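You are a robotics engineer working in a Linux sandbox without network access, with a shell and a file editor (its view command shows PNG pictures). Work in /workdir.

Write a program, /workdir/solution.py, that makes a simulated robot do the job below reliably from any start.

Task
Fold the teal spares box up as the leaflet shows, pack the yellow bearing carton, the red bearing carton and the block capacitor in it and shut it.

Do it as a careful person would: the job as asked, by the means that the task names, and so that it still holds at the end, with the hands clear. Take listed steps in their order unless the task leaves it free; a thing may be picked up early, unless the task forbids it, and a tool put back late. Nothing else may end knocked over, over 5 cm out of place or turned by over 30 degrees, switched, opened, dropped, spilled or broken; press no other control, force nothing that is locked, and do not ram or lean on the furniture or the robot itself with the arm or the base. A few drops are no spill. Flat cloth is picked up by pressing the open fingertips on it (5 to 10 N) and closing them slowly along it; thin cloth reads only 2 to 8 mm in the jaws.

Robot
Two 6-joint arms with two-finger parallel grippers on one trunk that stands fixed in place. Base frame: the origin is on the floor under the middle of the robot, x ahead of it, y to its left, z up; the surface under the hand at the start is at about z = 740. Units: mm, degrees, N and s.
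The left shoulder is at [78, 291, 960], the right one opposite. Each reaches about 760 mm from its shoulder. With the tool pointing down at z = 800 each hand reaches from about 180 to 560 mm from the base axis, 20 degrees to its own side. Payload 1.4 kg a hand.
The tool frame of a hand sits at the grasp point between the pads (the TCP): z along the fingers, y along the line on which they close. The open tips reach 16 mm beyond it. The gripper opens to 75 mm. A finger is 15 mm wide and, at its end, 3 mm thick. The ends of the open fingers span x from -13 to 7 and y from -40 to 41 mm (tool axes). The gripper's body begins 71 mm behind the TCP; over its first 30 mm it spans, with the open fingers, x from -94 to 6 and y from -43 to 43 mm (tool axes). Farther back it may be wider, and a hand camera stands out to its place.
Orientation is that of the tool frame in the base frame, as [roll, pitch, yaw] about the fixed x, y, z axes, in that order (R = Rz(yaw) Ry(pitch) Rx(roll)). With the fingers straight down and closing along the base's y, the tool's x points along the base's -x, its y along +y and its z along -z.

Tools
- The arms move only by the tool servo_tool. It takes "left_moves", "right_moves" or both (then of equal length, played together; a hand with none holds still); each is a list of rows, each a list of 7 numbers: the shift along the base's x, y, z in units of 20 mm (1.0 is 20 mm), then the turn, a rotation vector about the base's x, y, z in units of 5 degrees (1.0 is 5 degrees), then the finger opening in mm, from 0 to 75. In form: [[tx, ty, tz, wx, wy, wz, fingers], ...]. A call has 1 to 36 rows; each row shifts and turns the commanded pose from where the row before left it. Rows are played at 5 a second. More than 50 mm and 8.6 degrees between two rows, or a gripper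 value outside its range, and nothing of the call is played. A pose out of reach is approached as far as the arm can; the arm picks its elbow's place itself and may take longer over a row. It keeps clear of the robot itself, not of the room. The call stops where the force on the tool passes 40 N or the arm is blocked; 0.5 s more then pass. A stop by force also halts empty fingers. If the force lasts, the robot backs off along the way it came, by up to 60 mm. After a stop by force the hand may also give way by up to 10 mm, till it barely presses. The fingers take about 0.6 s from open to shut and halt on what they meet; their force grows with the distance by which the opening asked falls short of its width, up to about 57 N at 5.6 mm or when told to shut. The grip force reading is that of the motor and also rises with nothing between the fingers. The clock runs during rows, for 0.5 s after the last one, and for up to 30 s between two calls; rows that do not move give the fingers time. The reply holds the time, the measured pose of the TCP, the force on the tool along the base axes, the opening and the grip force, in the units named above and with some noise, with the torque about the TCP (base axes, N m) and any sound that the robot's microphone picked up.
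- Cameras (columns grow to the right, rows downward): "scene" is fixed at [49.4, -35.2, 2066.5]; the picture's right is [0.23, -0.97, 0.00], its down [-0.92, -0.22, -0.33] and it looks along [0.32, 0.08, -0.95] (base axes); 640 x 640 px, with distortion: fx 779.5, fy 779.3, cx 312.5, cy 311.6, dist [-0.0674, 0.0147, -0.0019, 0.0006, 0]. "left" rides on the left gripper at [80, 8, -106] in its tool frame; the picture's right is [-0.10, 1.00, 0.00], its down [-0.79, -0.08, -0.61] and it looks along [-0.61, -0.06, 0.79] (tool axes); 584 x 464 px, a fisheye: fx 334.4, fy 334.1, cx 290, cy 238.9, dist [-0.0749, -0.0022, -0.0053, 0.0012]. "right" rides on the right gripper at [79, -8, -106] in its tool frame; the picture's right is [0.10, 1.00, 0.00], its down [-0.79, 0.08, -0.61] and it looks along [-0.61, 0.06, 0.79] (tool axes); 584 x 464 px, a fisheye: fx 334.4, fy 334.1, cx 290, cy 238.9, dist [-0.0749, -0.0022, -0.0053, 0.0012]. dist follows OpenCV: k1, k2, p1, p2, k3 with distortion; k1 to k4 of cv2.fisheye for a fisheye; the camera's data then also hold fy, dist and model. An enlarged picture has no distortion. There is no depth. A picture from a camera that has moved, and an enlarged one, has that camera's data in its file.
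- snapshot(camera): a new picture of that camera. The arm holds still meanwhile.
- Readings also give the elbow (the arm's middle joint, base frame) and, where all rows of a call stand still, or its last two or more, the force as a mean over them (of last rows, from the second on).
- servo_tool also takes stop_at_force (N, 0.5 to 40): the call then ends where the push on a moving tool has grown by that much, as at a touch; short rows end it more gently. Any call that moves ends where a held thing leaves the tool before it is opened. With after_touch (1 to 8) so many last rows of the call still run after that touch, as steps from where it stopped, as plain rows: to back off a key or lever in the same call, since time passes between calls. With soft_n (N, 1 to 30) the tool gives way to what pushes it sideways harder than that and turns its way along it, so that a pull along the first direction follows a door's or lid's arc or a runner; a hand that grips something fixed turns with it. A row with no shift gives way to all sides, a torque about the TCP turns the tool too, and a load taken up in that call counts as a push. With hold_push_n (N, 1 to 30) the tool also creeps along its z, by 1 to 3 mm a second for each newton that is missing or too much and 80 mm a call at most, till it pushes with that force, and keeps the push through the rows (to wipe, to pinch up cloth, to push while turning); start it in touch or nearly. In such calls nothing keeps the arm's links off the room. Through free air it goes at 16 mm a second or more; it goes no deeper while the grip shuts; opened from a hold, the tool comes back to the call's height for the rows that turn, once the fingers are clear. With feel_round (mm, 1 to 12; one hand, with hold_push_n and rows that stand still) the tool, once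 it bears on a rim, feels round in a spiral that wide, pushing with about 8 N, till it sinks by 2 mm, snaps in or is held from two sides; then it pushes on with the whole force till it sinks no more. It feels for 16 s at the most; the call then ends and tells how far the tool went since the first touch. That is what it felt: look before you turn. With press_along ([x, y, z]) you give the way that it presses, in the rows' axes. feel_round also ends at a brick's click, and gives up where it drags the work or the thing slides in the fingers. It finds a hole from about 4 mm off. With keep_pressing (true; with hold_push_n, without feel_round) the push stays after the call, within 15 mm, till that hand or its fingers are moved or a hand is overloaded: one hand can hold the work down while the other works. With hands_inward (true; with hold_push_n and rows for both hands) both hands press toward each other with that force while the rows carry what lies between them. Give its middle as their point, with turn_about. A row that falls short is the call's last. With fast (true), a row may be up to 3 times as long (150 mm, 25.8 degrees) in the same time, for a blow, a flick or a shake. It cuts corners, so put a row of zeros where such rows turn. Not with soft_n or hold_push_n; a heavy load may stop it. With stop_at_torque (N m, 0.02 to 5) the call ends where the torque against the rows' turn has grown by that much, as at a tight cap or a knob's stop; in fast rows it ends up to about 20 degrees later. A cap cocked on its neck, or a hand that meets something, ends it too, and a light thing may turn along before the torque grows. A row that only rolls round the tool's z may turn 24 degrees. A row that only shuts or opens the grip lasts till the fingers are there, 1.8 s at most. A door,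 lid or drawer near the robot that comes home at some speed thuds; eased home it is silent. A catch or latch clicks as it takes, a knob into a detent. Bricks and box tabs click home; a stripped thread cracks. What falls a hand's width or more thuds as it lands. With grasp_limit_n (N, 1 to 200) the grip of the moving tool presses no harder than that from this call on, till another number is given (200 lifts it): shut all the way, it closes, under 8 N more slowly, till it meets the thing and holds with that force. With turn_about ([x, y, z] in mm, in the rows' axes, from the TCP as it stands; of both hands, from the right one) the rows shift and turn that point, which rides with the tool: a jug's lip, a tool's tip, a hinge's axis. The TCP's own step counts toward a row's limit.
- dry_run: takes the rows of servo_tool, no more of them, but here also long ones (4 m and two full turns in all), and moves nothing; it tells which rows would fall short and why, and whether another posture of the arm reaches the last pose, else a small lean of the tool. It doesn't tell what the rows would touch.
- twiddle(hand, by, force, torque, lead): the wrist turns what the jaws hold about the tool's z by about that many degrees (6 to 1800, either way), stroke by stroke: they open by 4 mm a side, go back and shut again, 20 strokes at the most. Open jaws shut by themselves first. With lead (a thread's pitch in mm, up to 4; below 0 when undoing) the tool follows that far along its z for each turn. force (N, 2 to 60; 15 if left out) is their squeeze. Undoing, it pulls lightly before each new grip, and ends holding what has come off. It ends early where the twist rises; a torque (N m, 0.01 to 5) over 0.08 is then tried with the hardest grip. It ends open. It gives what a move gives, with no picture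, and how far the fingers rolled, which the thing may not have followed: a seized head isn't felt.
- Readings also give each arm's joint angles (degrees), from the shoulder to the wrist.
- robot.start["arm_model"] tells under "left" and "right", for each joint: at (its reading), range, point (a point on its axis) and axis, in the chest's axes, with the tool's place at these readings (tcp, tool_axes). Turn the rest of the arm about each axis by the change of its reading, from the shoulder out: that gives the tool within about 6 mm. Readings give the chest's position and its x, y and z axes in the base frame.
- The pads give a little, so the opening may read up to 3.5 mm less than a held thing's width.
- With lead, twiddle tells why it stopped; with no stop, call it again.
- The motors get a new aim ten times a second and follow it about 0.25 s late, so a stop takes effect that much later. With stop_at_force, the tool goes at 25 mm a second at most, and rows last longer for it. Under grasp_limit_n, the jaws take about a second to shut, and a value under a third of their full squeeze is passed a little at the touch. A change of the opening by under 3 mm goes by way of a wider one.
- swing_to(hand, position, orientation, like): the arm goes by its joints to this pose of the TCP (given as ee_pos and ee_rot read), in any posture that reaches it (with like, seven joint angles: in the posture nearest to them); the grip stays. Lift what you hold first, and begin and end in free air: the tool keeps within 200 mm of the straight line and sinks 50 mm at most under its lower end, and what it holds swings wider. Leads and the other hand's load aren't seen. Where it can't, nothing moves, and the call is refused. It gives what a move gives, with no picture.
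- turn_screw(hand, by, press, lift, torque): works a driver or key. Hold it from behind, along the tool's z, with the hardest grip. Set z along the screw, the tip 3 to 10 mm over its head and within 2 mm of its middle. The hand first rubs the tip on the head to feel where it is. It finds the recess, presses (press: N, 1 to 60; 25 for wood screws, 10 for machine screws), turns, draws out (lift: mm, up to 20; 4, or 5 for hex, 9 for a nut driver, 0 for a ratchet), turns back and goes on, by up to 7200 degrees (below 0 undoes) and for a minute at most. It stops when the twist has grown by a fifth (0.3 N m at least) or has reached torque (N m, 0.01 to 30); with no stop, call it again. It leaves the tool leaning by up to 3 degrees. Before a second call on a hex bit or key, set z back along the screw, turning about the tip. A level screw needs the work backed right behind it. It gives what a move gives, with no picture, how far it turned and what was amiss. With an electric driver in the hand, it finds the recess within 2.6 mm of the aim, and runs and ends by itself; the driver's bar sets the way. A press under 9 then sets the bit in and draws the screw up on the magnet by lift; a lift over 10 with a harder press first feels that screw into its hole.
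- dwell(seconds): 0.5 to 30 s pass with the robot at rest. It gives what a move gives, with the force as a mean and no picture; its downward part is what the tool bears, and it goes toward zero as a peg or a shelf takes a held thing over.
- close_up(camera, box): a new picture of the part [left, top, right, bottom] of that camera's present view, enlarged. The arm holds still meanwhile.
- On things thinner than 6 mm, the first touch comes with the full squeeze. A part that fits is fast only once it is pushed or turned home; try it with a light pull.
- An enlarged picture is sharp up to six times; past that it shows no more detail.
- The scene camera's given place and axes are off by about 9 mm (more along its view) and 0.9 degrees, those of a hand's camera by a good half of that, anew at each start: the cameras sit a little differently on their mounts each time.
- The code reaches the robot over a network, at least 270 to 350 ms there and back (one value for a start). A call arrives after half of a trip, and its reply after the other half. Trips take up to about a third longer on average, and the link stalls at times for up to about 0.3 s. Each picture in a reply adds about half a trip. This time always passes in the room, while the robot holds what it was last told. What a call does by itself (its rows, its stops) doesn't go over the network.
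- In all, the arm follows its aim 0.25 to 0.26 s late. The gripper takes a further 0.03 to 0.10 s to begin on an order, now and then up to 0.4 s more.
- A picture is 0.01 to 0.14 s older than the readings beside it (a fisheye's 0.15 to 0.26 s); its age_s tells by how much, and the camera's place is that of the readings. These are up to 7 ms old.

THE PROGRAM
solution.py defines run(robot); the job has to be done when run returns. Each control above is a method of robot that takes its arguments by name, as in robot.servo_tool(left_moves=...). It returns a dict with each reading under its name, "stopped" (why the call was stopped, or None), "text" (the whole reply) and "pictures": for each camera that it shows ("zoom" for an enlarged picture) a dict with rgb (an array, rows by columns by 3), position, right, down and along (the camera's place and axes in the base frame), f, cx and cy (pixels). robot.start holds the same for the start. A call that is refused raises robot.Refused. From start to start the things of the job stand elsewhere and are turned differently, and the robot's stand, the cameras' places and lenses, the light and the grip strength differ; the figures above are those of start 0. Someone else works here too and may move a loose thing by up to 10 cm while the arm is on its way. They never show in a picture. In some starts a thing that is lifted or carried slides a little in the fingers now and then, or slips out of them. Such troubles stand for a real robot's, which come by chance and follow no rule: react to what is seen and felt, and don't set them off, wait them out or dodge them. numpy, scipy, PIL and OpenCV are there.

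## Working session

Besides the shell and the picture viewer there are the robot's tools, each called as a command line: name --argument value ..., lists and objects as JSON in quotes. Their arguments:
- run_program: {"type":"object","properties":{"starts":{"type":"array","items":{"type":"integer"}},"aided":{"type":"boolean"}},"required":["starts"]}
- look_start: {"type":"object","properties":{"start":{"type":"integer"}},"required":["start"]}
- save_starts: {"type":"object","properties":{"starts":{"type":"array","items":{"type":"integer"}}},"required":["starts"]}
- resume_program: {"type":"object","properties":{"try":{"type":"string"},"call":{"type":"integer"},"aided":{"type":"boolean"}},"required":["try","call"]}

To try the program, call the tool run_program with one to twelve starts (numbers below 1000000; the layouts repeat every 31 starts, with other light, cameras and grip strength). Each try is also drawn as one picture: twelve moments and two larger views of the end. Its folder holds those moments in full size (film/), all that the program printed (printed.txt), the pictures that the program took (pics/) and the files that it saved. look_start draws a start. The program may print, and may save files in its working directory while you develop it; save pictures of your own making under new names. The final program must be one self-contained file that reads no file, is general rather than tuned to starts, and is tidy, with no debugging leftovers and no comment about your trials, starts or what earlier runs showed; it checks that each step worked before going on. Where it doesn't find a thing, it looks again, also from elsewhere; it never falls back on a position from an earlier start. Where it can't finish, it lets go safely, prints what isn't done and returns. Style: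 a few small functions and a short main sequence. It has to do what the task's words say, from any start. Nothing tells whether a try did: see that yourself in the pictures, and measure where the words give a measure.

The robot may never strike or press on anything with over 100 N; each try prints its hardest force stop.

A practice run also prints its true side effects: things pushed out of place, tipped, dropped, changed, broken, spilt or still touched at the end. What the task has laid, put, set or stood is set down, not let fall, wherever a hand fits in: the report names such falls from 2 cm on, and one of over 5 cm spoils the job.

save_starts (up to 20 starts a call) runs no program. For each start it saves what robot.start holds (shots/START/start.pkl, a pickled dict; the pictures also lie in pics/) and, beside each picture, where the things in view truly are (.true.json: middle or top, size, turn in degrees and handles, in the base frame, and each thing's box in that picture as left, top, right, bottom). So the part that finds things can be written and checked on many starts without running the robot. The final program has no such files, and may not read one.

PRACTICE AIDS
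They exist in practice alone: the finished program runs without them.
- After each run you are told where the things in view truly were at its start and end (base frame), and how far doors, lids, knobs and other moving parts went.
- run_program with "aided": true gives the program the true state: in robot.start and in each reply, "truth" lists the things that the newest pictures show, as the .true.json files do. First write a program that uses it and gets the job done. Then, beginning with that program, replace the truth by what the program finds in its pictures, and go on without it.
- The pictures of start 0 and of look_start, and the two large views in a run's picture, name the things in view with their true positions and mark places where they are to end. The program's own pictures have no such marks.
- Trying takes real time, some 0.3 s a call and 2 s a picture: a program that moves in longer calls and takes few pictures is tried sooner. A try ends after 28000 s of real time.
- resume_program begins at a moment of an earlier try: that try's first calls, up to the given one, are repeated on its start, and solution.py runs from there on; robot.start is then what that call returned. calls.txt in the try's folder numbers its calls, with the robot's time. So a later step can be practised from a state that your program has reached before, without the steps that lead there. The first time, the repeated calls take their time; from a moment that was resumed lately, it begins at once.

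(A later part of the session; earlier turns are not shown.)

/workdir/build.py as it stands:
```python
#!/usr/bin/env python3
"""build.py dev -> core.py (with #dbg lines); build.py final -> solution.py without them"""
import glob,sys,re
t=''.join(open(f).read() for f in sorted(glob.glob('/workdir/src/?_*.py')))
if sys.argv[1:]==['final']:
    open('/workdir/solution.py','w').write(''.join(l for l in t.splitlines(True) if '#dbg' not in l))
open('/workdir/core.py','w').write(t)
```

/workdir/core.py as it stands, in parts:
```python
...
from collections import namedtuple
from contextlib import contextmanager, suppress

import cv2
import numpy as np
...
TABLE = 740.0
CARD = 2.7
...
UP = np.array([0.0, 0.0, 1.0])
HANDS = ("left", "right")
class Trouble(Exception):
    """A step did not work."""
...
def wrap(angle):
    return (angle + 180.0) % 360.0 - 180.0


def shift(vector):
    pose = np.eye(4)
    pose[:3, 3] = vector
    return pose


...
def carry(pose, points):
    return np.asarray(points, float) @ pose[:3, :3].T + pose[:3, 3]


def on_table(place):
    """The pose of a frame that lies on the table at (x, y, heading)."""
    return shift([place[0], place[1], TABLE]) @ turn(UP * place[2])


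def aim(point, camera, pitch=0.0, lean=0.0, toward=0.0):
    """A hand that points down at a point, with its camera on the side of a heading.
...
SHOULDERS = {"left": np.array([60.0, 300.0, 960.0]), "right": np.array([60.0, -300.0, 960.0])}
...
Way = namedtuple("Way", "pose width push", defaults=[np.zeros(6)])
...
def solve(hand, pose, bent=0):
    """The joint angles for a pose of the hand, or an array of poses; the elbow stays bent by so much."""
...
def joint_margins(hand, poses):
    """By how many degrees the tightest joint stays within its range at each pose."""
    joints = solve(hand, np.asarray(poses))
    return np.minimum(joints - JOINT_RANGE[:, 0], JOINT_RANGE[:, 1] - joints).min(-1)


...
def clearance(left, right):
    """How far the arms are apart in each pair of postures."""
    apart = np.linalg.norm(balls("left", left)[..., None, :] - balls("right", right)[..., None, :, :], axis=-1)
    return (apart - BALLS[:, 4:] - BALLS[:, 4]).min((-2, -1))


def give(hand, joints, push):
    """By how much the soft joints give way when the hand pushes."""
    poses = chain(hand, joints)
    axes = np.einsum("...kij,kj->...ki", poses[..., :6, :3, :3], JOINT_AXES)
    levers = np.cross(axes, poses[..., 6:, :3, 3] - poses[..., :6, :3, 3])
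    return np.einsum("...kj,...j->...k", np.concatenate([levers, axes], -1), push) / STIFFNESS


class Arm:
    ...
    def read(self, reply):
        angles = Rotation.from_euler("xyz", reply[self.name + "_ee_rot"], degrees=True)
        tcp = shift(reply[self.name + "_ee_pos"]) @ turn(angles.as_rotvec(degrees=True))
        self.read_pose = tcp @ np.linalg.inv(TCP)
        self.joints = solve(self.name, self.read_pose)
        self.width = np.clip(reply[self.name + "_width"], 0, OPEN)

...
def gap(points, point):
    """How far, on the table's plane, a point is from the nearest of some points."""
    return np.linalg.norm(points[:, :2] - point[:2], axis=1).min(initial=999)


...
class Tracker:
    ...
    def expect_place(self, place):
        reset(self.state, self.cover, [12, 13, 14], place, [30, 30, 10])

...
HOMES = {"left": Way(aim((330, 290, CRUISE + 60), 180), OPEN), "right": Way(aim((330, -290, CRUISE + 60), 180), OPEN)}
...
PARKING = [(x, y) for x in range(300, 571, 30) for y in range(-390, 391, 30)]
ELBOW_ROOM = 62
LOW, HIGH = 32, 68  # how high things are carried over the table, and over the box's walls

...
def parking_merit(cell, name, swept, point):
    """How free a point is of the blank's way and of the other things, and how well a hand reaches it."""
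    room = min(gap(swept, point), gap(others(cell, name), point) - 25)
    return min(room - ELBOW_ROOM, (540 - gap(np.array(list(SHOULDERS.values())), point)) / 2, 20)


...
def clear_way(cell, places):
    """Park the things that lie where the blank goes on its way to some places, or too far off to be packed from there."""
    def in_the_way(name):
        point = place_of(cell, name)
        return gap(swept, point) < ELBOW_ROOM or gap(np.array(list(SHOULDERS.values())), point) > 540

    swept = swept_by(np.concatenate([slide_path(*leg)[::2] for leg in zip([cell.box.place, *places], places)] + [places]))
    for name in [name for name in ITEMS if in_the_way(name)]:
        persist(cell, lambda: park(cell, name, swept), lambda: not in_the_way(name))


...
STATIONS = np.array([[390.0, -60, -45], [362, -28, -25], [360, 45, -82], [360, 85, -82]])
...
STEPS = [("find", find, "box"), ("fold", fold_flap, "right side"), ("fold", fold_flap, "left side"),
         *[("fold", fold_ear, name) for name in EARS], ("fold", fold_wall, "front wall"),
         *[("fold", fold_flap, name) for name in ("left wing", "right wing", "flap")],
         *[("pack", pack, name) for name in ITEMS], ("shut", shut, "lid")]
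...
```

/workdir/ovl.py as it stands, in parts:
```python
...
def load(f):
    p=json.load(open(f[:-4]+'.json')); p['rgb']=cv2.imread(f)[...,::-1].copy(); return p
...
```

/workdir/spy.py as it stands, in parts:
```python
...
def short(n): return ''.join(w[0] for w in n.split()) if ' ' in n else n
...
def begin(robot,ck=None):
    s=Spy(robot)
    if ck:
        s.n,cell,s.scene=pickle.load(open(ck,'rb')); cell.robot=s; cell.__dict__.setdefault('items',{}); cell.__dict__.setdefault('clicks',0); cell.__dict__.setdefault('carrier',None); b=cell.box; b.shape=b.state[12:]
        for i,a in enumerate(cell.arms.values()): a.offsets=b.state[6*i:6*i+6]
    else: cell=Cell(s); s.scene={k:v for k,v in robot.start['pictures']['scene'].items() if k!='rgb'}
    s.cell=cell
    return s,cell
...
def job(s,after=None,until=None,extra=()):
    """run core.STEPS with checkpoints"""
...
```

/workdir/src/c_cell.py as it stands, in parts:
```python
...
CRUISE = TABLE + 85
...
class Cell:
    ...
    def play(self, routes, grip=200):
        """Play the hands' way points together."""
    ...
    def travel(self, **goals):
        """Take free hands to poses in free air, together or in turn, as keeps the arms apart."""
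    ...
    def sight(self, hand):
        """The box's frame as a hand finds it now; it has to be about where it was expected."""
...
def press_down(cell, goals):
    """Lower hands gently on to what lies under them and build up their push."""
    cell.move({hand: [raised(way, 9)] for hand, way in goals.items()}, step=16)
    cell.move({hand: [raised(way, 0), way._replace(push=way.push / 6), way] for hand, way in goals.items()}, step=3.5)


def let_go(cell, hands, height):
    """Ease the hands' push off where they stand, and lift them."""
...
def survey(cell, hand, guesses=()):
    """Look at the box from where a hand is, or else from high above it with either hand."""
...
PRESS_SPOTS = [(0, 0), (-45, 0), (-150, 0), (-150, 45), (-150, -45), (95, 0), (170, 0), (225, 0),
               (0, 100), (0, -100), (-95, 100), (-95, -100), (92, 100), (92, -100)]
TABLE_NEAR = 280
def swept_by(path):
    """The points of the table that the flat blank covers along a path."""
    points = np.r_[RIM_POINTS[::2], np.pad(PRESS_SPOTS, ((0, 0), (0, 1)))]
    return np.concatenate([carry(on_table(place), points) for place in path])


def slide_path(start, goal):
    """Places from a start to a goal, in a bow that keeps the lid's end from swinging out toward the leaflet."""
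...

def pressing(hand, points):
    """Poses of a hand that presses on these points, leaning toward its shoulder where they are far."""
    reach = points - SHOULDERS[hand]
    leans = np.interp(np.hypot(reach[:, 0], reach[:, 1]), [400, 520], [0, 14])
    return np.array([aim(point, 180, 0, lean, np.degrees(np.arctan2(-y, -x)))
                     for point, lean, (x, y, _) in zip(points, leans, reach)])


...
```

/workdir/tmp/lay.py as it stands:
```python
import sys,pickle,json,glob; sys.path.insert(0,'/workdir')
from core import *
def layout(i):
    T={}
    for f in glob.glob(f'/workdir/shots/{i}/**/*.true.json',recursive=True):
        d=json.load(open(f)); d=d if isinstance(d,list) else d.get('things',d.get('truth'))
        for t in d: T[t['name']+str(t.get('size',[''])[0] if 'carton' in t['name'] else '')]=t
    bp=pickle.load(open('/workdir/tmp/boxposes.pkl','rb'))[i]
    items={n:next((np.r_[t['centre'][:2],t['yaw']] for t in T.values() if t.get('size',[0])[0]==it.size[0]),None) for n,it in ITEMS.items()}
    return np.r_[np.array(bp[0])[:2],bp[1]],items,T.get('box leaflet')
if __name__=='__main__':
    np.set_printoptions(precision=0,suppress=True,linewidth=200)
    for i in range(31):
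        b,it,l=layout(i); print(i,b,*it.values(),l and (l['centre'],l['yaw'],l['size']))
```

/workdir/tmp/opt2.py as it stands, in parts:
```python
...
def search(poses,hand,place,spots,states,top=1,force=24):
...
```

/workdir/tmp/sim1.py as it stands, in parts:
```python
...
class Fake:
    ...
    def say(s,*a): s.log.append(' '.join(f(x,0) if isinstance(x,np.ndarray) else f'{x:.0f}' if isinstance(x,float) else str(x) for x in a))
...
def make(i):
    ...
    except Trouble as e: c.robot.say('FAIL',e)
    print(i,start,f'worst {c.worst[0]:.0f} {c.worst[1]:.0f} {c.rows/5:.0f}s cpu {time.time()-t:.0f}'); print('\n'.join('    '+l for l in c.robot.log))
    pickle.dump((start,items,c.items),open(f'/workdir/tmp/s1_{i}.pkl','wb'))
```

View /workdir/tmp/a.png

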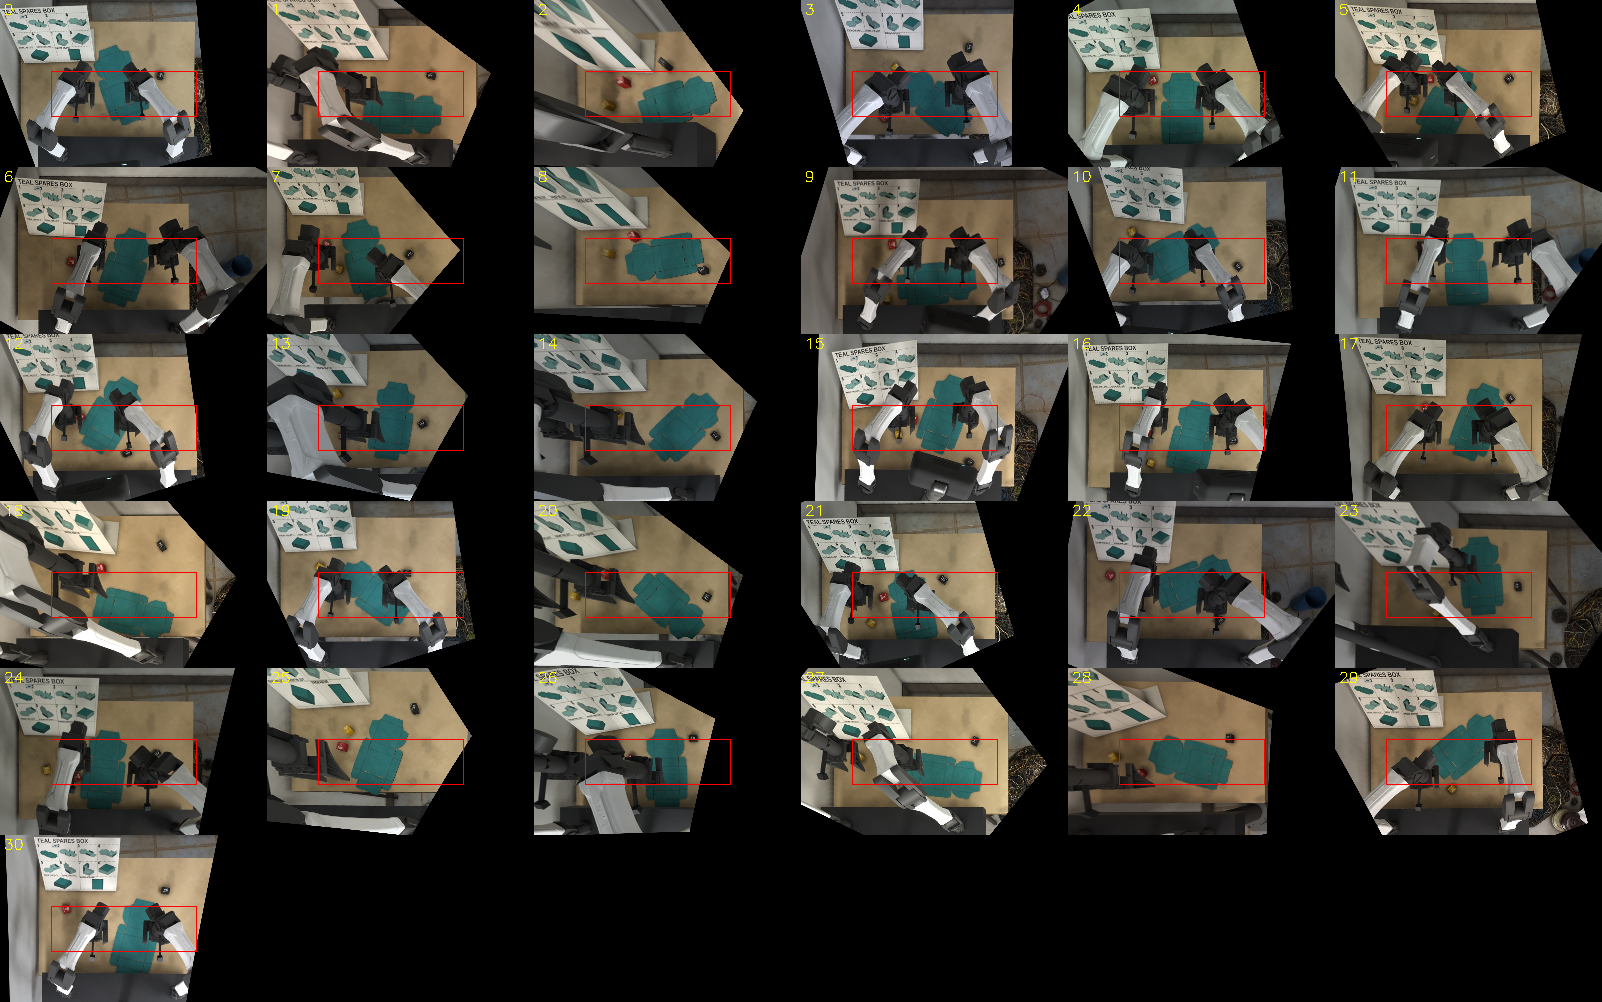

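```bash
cd /workdir && cat > ed.py <<'E'
def sub(f,a,b):
    f='/workdir/src/'+{'a':'a_base','b':'b_box','c':'c_cell','d':'d_fold','e':'e_items','f':'f_main'}[f]+'.py'
    t=open(f).read(); assert t.count(a)==1,(f,a,t.count(a)); open(f,'w').write(t.replace(a,b))
E
python3 - <<'E'
from ed import sub
t=open('src/c_cell.py').read(); i=t.index('def pressing(hand, points):')
t=t[:i]+'''def pressing(hand, path, spot, force=14.0):
    """The poses and pushes of a hand that takes a spot of the blank along a path, leaning back where it is far."""
    track = np.array([carry(on_table(place), (*spot, CARD)) for place in path])
    reach, ahead = SHOULDERS[hand] - track, np.gradient(track, axis=0)
    leans = np.interp(np.hypot(reach[:, 0], reach[:, 1]), [400, 520], [0, 14])
    poses = [aim(point, 180, 0, lean, np.degrees(np.arctan2(y, x))) for point, lean, (x, y, _) in zip(track, leans, reach)]
    pushes = force * (0.62 * ahead / (np.linalg.norm(ahead, axis=1)[:, None] + 1e-9) - UP)
    return np.array(poses), np.pad(pushes, ((0, 0), (0, 3)))


def postures(hand, path, spot):
    """Along a path: whether a hand can press on a spot, and its joints lifted, in touch and as commanded."""
    poses, pushes = pressing(hand, path, spot)
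    lifted, joints = shift(UP * (CRUISE - TABLE)) @ poses, solve(hand, poses)
    usable = (joint_margins(hand, poses) > 10) & (joint_margins(hand, lifted) > -4) & (poses[:, 0, 3] > TABLE_NEAR)
    return usable, np.array([solve(hand, lifted, 17), joints, joints + give(hand, joints, pushes)])


def plan_stroke(path):
    """How far along a path two hands can take the blank at best, and by which spots."""
    lefts, rights = ({spot: postures(hand, path, spot) for spot in PRESS_SPOTS} for hand in HANDS)
    best = (0, 0, None)
    for (left, (left_can, left_joints)), (right, (right_can, right_joints)) in product(lefts.items(), rights.items()):
        span = np.linalg.norm(np.subtract(left, right))
        if span > 165 and left_can[0] and right_can[0]:
            good = left_can & right_can & (clearance(left_joints, right_joints).min(0) > 18)
            merit = min(span, 300) - abs(left[1]) - abs(right[1])
            best = max(best, (np.argmin(np.r_[good, False]), merit, (left, right)), key=lambda choice: choice[:2])
    if best[0] < 2:
        raise Trouble("the blank cannot be reached with both hands")
    return best[0], dict(zip(HANDS, best[2]))


def slide(cell, goal):
    """Take the flat blank one stroke toward a place by pressing on it with both hands."""
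    start = cell.box.place
    path = slide_path(start, goal + [0, 0, np.clip(0.2 * wrap(goal[2] - start[2]), -8, 8)])
    count, spots = plan_stroke(path)
    cell.robot.say("slide", start, path[count - 1], count, len(path), *spots.values())  #dbg
    cell.travel(**{hand: Way(shift(UP * 40) @ pressing(hand, path, spot)[0][0], 0) for hand, spot in spots.items()})
    landing, stroke = {}, {}
    for hand, spot in spots.items():
        cell.sight(hand)
        poses, pushes = pressing(hand, path[:count] + np.linspace(cell.box.place - start, [0, 0, 0], count), spot)
        landing[hand] = Way(poses[0], 0, pushes[0] * [0, 0, 1, 0, 0, 0])
        stroke[hand] = [Way(pose, 0, push) for pose, push in zip(poses, pushes)]
        stroke[hand] += stroke[hand][-1:] + [landing[hand]._replace(pose=poses[-1])]
    press_down(cell, landing)
    cell.box.expect_place(path[count - 1])
    cell.play(stroke)
    let_go(cell, HANDS, 40)
    survey(cell, "left")
'''
open('src/c_cell.py','w').write(t)
sub('a',"from contextlib import contextmanager, suppress\n","from contextlib import contextmanager, suppress\nfrom itertools import product\n")
sub('e',"ELBOW_ROOM = 62\n","ELBOW_ROOM = 40\nPLAY = [(22, 0, 0), (-22, 0, 0), (0, 22, 0), (0, -22, 0)]\n")
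sub('e',"""    swept = swept_by(np.concatenate([slide_path(*leg)[::2] for leg in zip([cell.box.place, *places], places)] + [places]))
""","""    legs = [slide_path(*leg)[::2] for leg in zip([cell.box.place, *places], places)]
    swept = swept_by(np.concatenate(legs + [places + play for play in PLAY]))
""")
sub('e',"(540 - gap(np.array(list(SHOULDERS.values())), point)) / 2, 20)","(540 - gap(np.array(list(SHOULDERS.values())), point)) / 2, 25)")
E
cat > tmp/s1sum.py <<'E'
import re,sys
for blk in re.split(r'\n(?=\d)',''.join(open(f).read() for f in sys.argv[1:])):
    L=blk.splitlines(); o=re.sub(r' +|\[.*?\]|cpu \d+',' ',L[0])
    o+='| %d'%sum('slide' in l for l in L)
    for l in L[1:]:
        if l.strip().startswith('move'): w=l.split(); o+=' | '+w[1][:1]+w[-6][0]+' '+' '.join(w[-5:-1])
        if 'FAIL' in l or 'TROUBLE' in l: o+=' | '+l.strip()[:60]
    print(o)
E
./build.py && (python3 tmp/sim1.py "range(0,31,2)" > tmp/s1a.txt & python3 tmp/sim1.py "range(1,31,2)" > tmp/s1b.txt; wait); python3 tmp/s1sum.py tmp/s1a.txt tmp/s1b.txt
```

```text
0   worst 62 7 77s  | 2 | yl 15 94 [390 330 | br 0 126 [510 -390
2   worst 98 6 85s  | 1 | yl 0 106 [360 330 | rl 28 94 [510 270 | bl 48 89 [540 360
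4   worst 36 1 70s  | 2 | yl 0 102 [450 300 | br 0 122 [300 -330
6   worst 99 13 59s  | 1 | yl 15 94 [480 360 | br 0 129 [480 -390
8   worst 29 0 98s  | 3 | rl 40 79 [540 360 | br 15 101 [540 -390
10   worst 99 5 58s  | 1 | yl 40 90 [540 360 | rl 15 101 [450 330
12   worst 99 13 59s  | 1 | rl 28 89 [390 330 | br -12 115 [300 -330
14   worst 99 8 39s  | 1 | rl 0 107 [450 300
16   worst 47 10 90s  | 2 | yl 0 101 [300 330 | rl 0 105 [450 300 | br 0 129 [390 -360
18   worst 53 1 95s  | 2 | yl 0 101 [450 300 | rl 40 88 [540 210 | br 48 -22 [540 -390
20   worst 41 10 54s  | 2 | br 15 120 [540 -390
22   worst 88 9 38s  | 1 | br 0 127 [300 -330
24   worst 20 2 76s  | 2 | rl 0 104 [360 330 | br 0 124 [480 -390
26   worst 26 2 96s  | 2 | yl 0 107 [450 300 | rl 0 97 [360 330 | br 15 119 [540 -390
28   worst 42 4 87s  | 3 | rl 0 101 [360 330 | br 15 89 [480 -390
30   worst 76 7 71s  | 2 | yl 0 99 [450 300 | br 40 110 [540 -390
1   worst 55 0 95s  | 2 | yl 0 104 [300 330 | rl 0 104 [450 300 | br 15 123 [540 -390
3   worst 43 0 108s  | 3 | yl 40 88 [540 210 | rl 0 102 [300 330 | br 48 55 [570 -390
5   worst 32 4 85s  | 1 | yl 0 105 [390 330 | rl 28 93 [510 270 | br 0 130 [510 -390
7   worst 75 8 72s  | 2 | yl 0 106 [360 330 | br 0 120 [390 -360
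9   worst 70 7 47s  | 2 | yl -12 -61 [300 330
11   worst 24 11 54s  | 2 | br 0 130 [510 -390
13   worst 22 1 89s  | 2 | yl 40 89 [540 270 | rl 0 104 [450 300 | br 0 126 [390 -360
15   worst 26 5 60s  | 1 | yl 0 99 [450 300 | rl 40 85 [540 210
17   worst 93 3 60s  | 1 | yl 15 92 [480 270 | br 40 116 [540 -390
19   worst 40 13 74s  | 2 | yl 40 92 [540 360 | br 28 110 [540 -390
21   worst 44 5 72s  | 2 | rl 0 104 [450 300 | br 15 114 [540 -390
23   worst 24 7 74s  | 2 | yl 0 94 [300 330 | rl 0 95 [450 300
25   worst 59 4 61s  | 1 | yl 40 85 [540 330 | br 48 36 [540 -390
27   worst 91 5 73s  | 2 | rl 28 93 [510 240 | br 40 91 [570 -390
29   worst 87 7 61s  | 1 | yr 0 88 [300 -330 | rl 15 96 [480 270
```

```bash
cd /workdir && cat > tmp/sim2.py <<'E'
"""offline: kinematic run of everything after station 0"""
from sim1 import *
import traceback
rng=np.random.default_rng(int(sys.argv[2]) if len(sys.argv)>2 else 0)
for i in eval(sys.argv[1]):
    c=make(i); t=time.time(); c.items=pickle.load(open(f'/workdir/tmp/s1_{i}.pkl','rb'))[2]
    c.travel(**HOMES); c.box.expect_place(STATIONS[0]+rng.uniform(-1,1,3)*[12,12,5]); c.robot.log=[]
    ff=core.fold_front
    def front(cell,*a): cell.clicks=2; ff(cell,*a)
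    core.fold_front=front
    for _,fn,n in STEPS[1:]:
        c.robot.log=[]; c.worst=[99,99]
        try: fn(c,n)
        except Trouble as e: c.robot.say('FAIL',e)
        L=[re.sub(' +',' ',l) for l in c.robot.log if re.search('!!|FAIL|TROUBLE|AGAIN|^move|^drag',l)]
        if L and ('-v' in sys.argv or any(not l.startswith('drag') for l in L)): print(i,short(n),' | '.join(L)[:330])
    core.fold_front=ff
    print(i,f'{c.rows/5:.0f}s cpu {time.time()-t:.0f}')
E
cd tmp && python3 sim2.py "[22,9]" 0 -v
```

```text
22 ls drag right side right -90 0 71 |  !! clear 11 margin 10 [382 15 765] [349 -55 743] [-38 54 58 67 4 -14] [48 31 111 27 3 -107]
22 lbe drag left side left 90 0 57
22 lw drag left side left 90 0 59
22 ybc move yellow bearing carton left 10 57 [328 98 747]
22 rbc move red bearing carton left 22 -80 [387 106 749]
22 bc move block capacitor right 10 64 [365 48 747]
22 731s cpu 37
9 ls drag right side right -90 0 71 |  !! clear 11 margin 10 [382 15 765] [349 -55 743] [-38 54 58 67 4 -14] [48 31 111 27 3 -107]
9 lbe drag left side left 90 0 57
9 lw drag left side left 90 0 59
9 ybc move yellow bearing carton left 10 57 [328 98 747]
9 rbc move red bearing carton left 22 33 [387 106 749]
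9 bc move block capacitor right 10 82 [365 48 747]
9 733s cpu 37
```

```bash
cd /workdir && cat > solution.py <<'E'
import sys; sys.path.insert(0,'/workdir')
from spy import *
def run(robot):
    s,c=begin(robot); job(s)
E
cp solution.py dev_full.py
```

```text
(no output)
```

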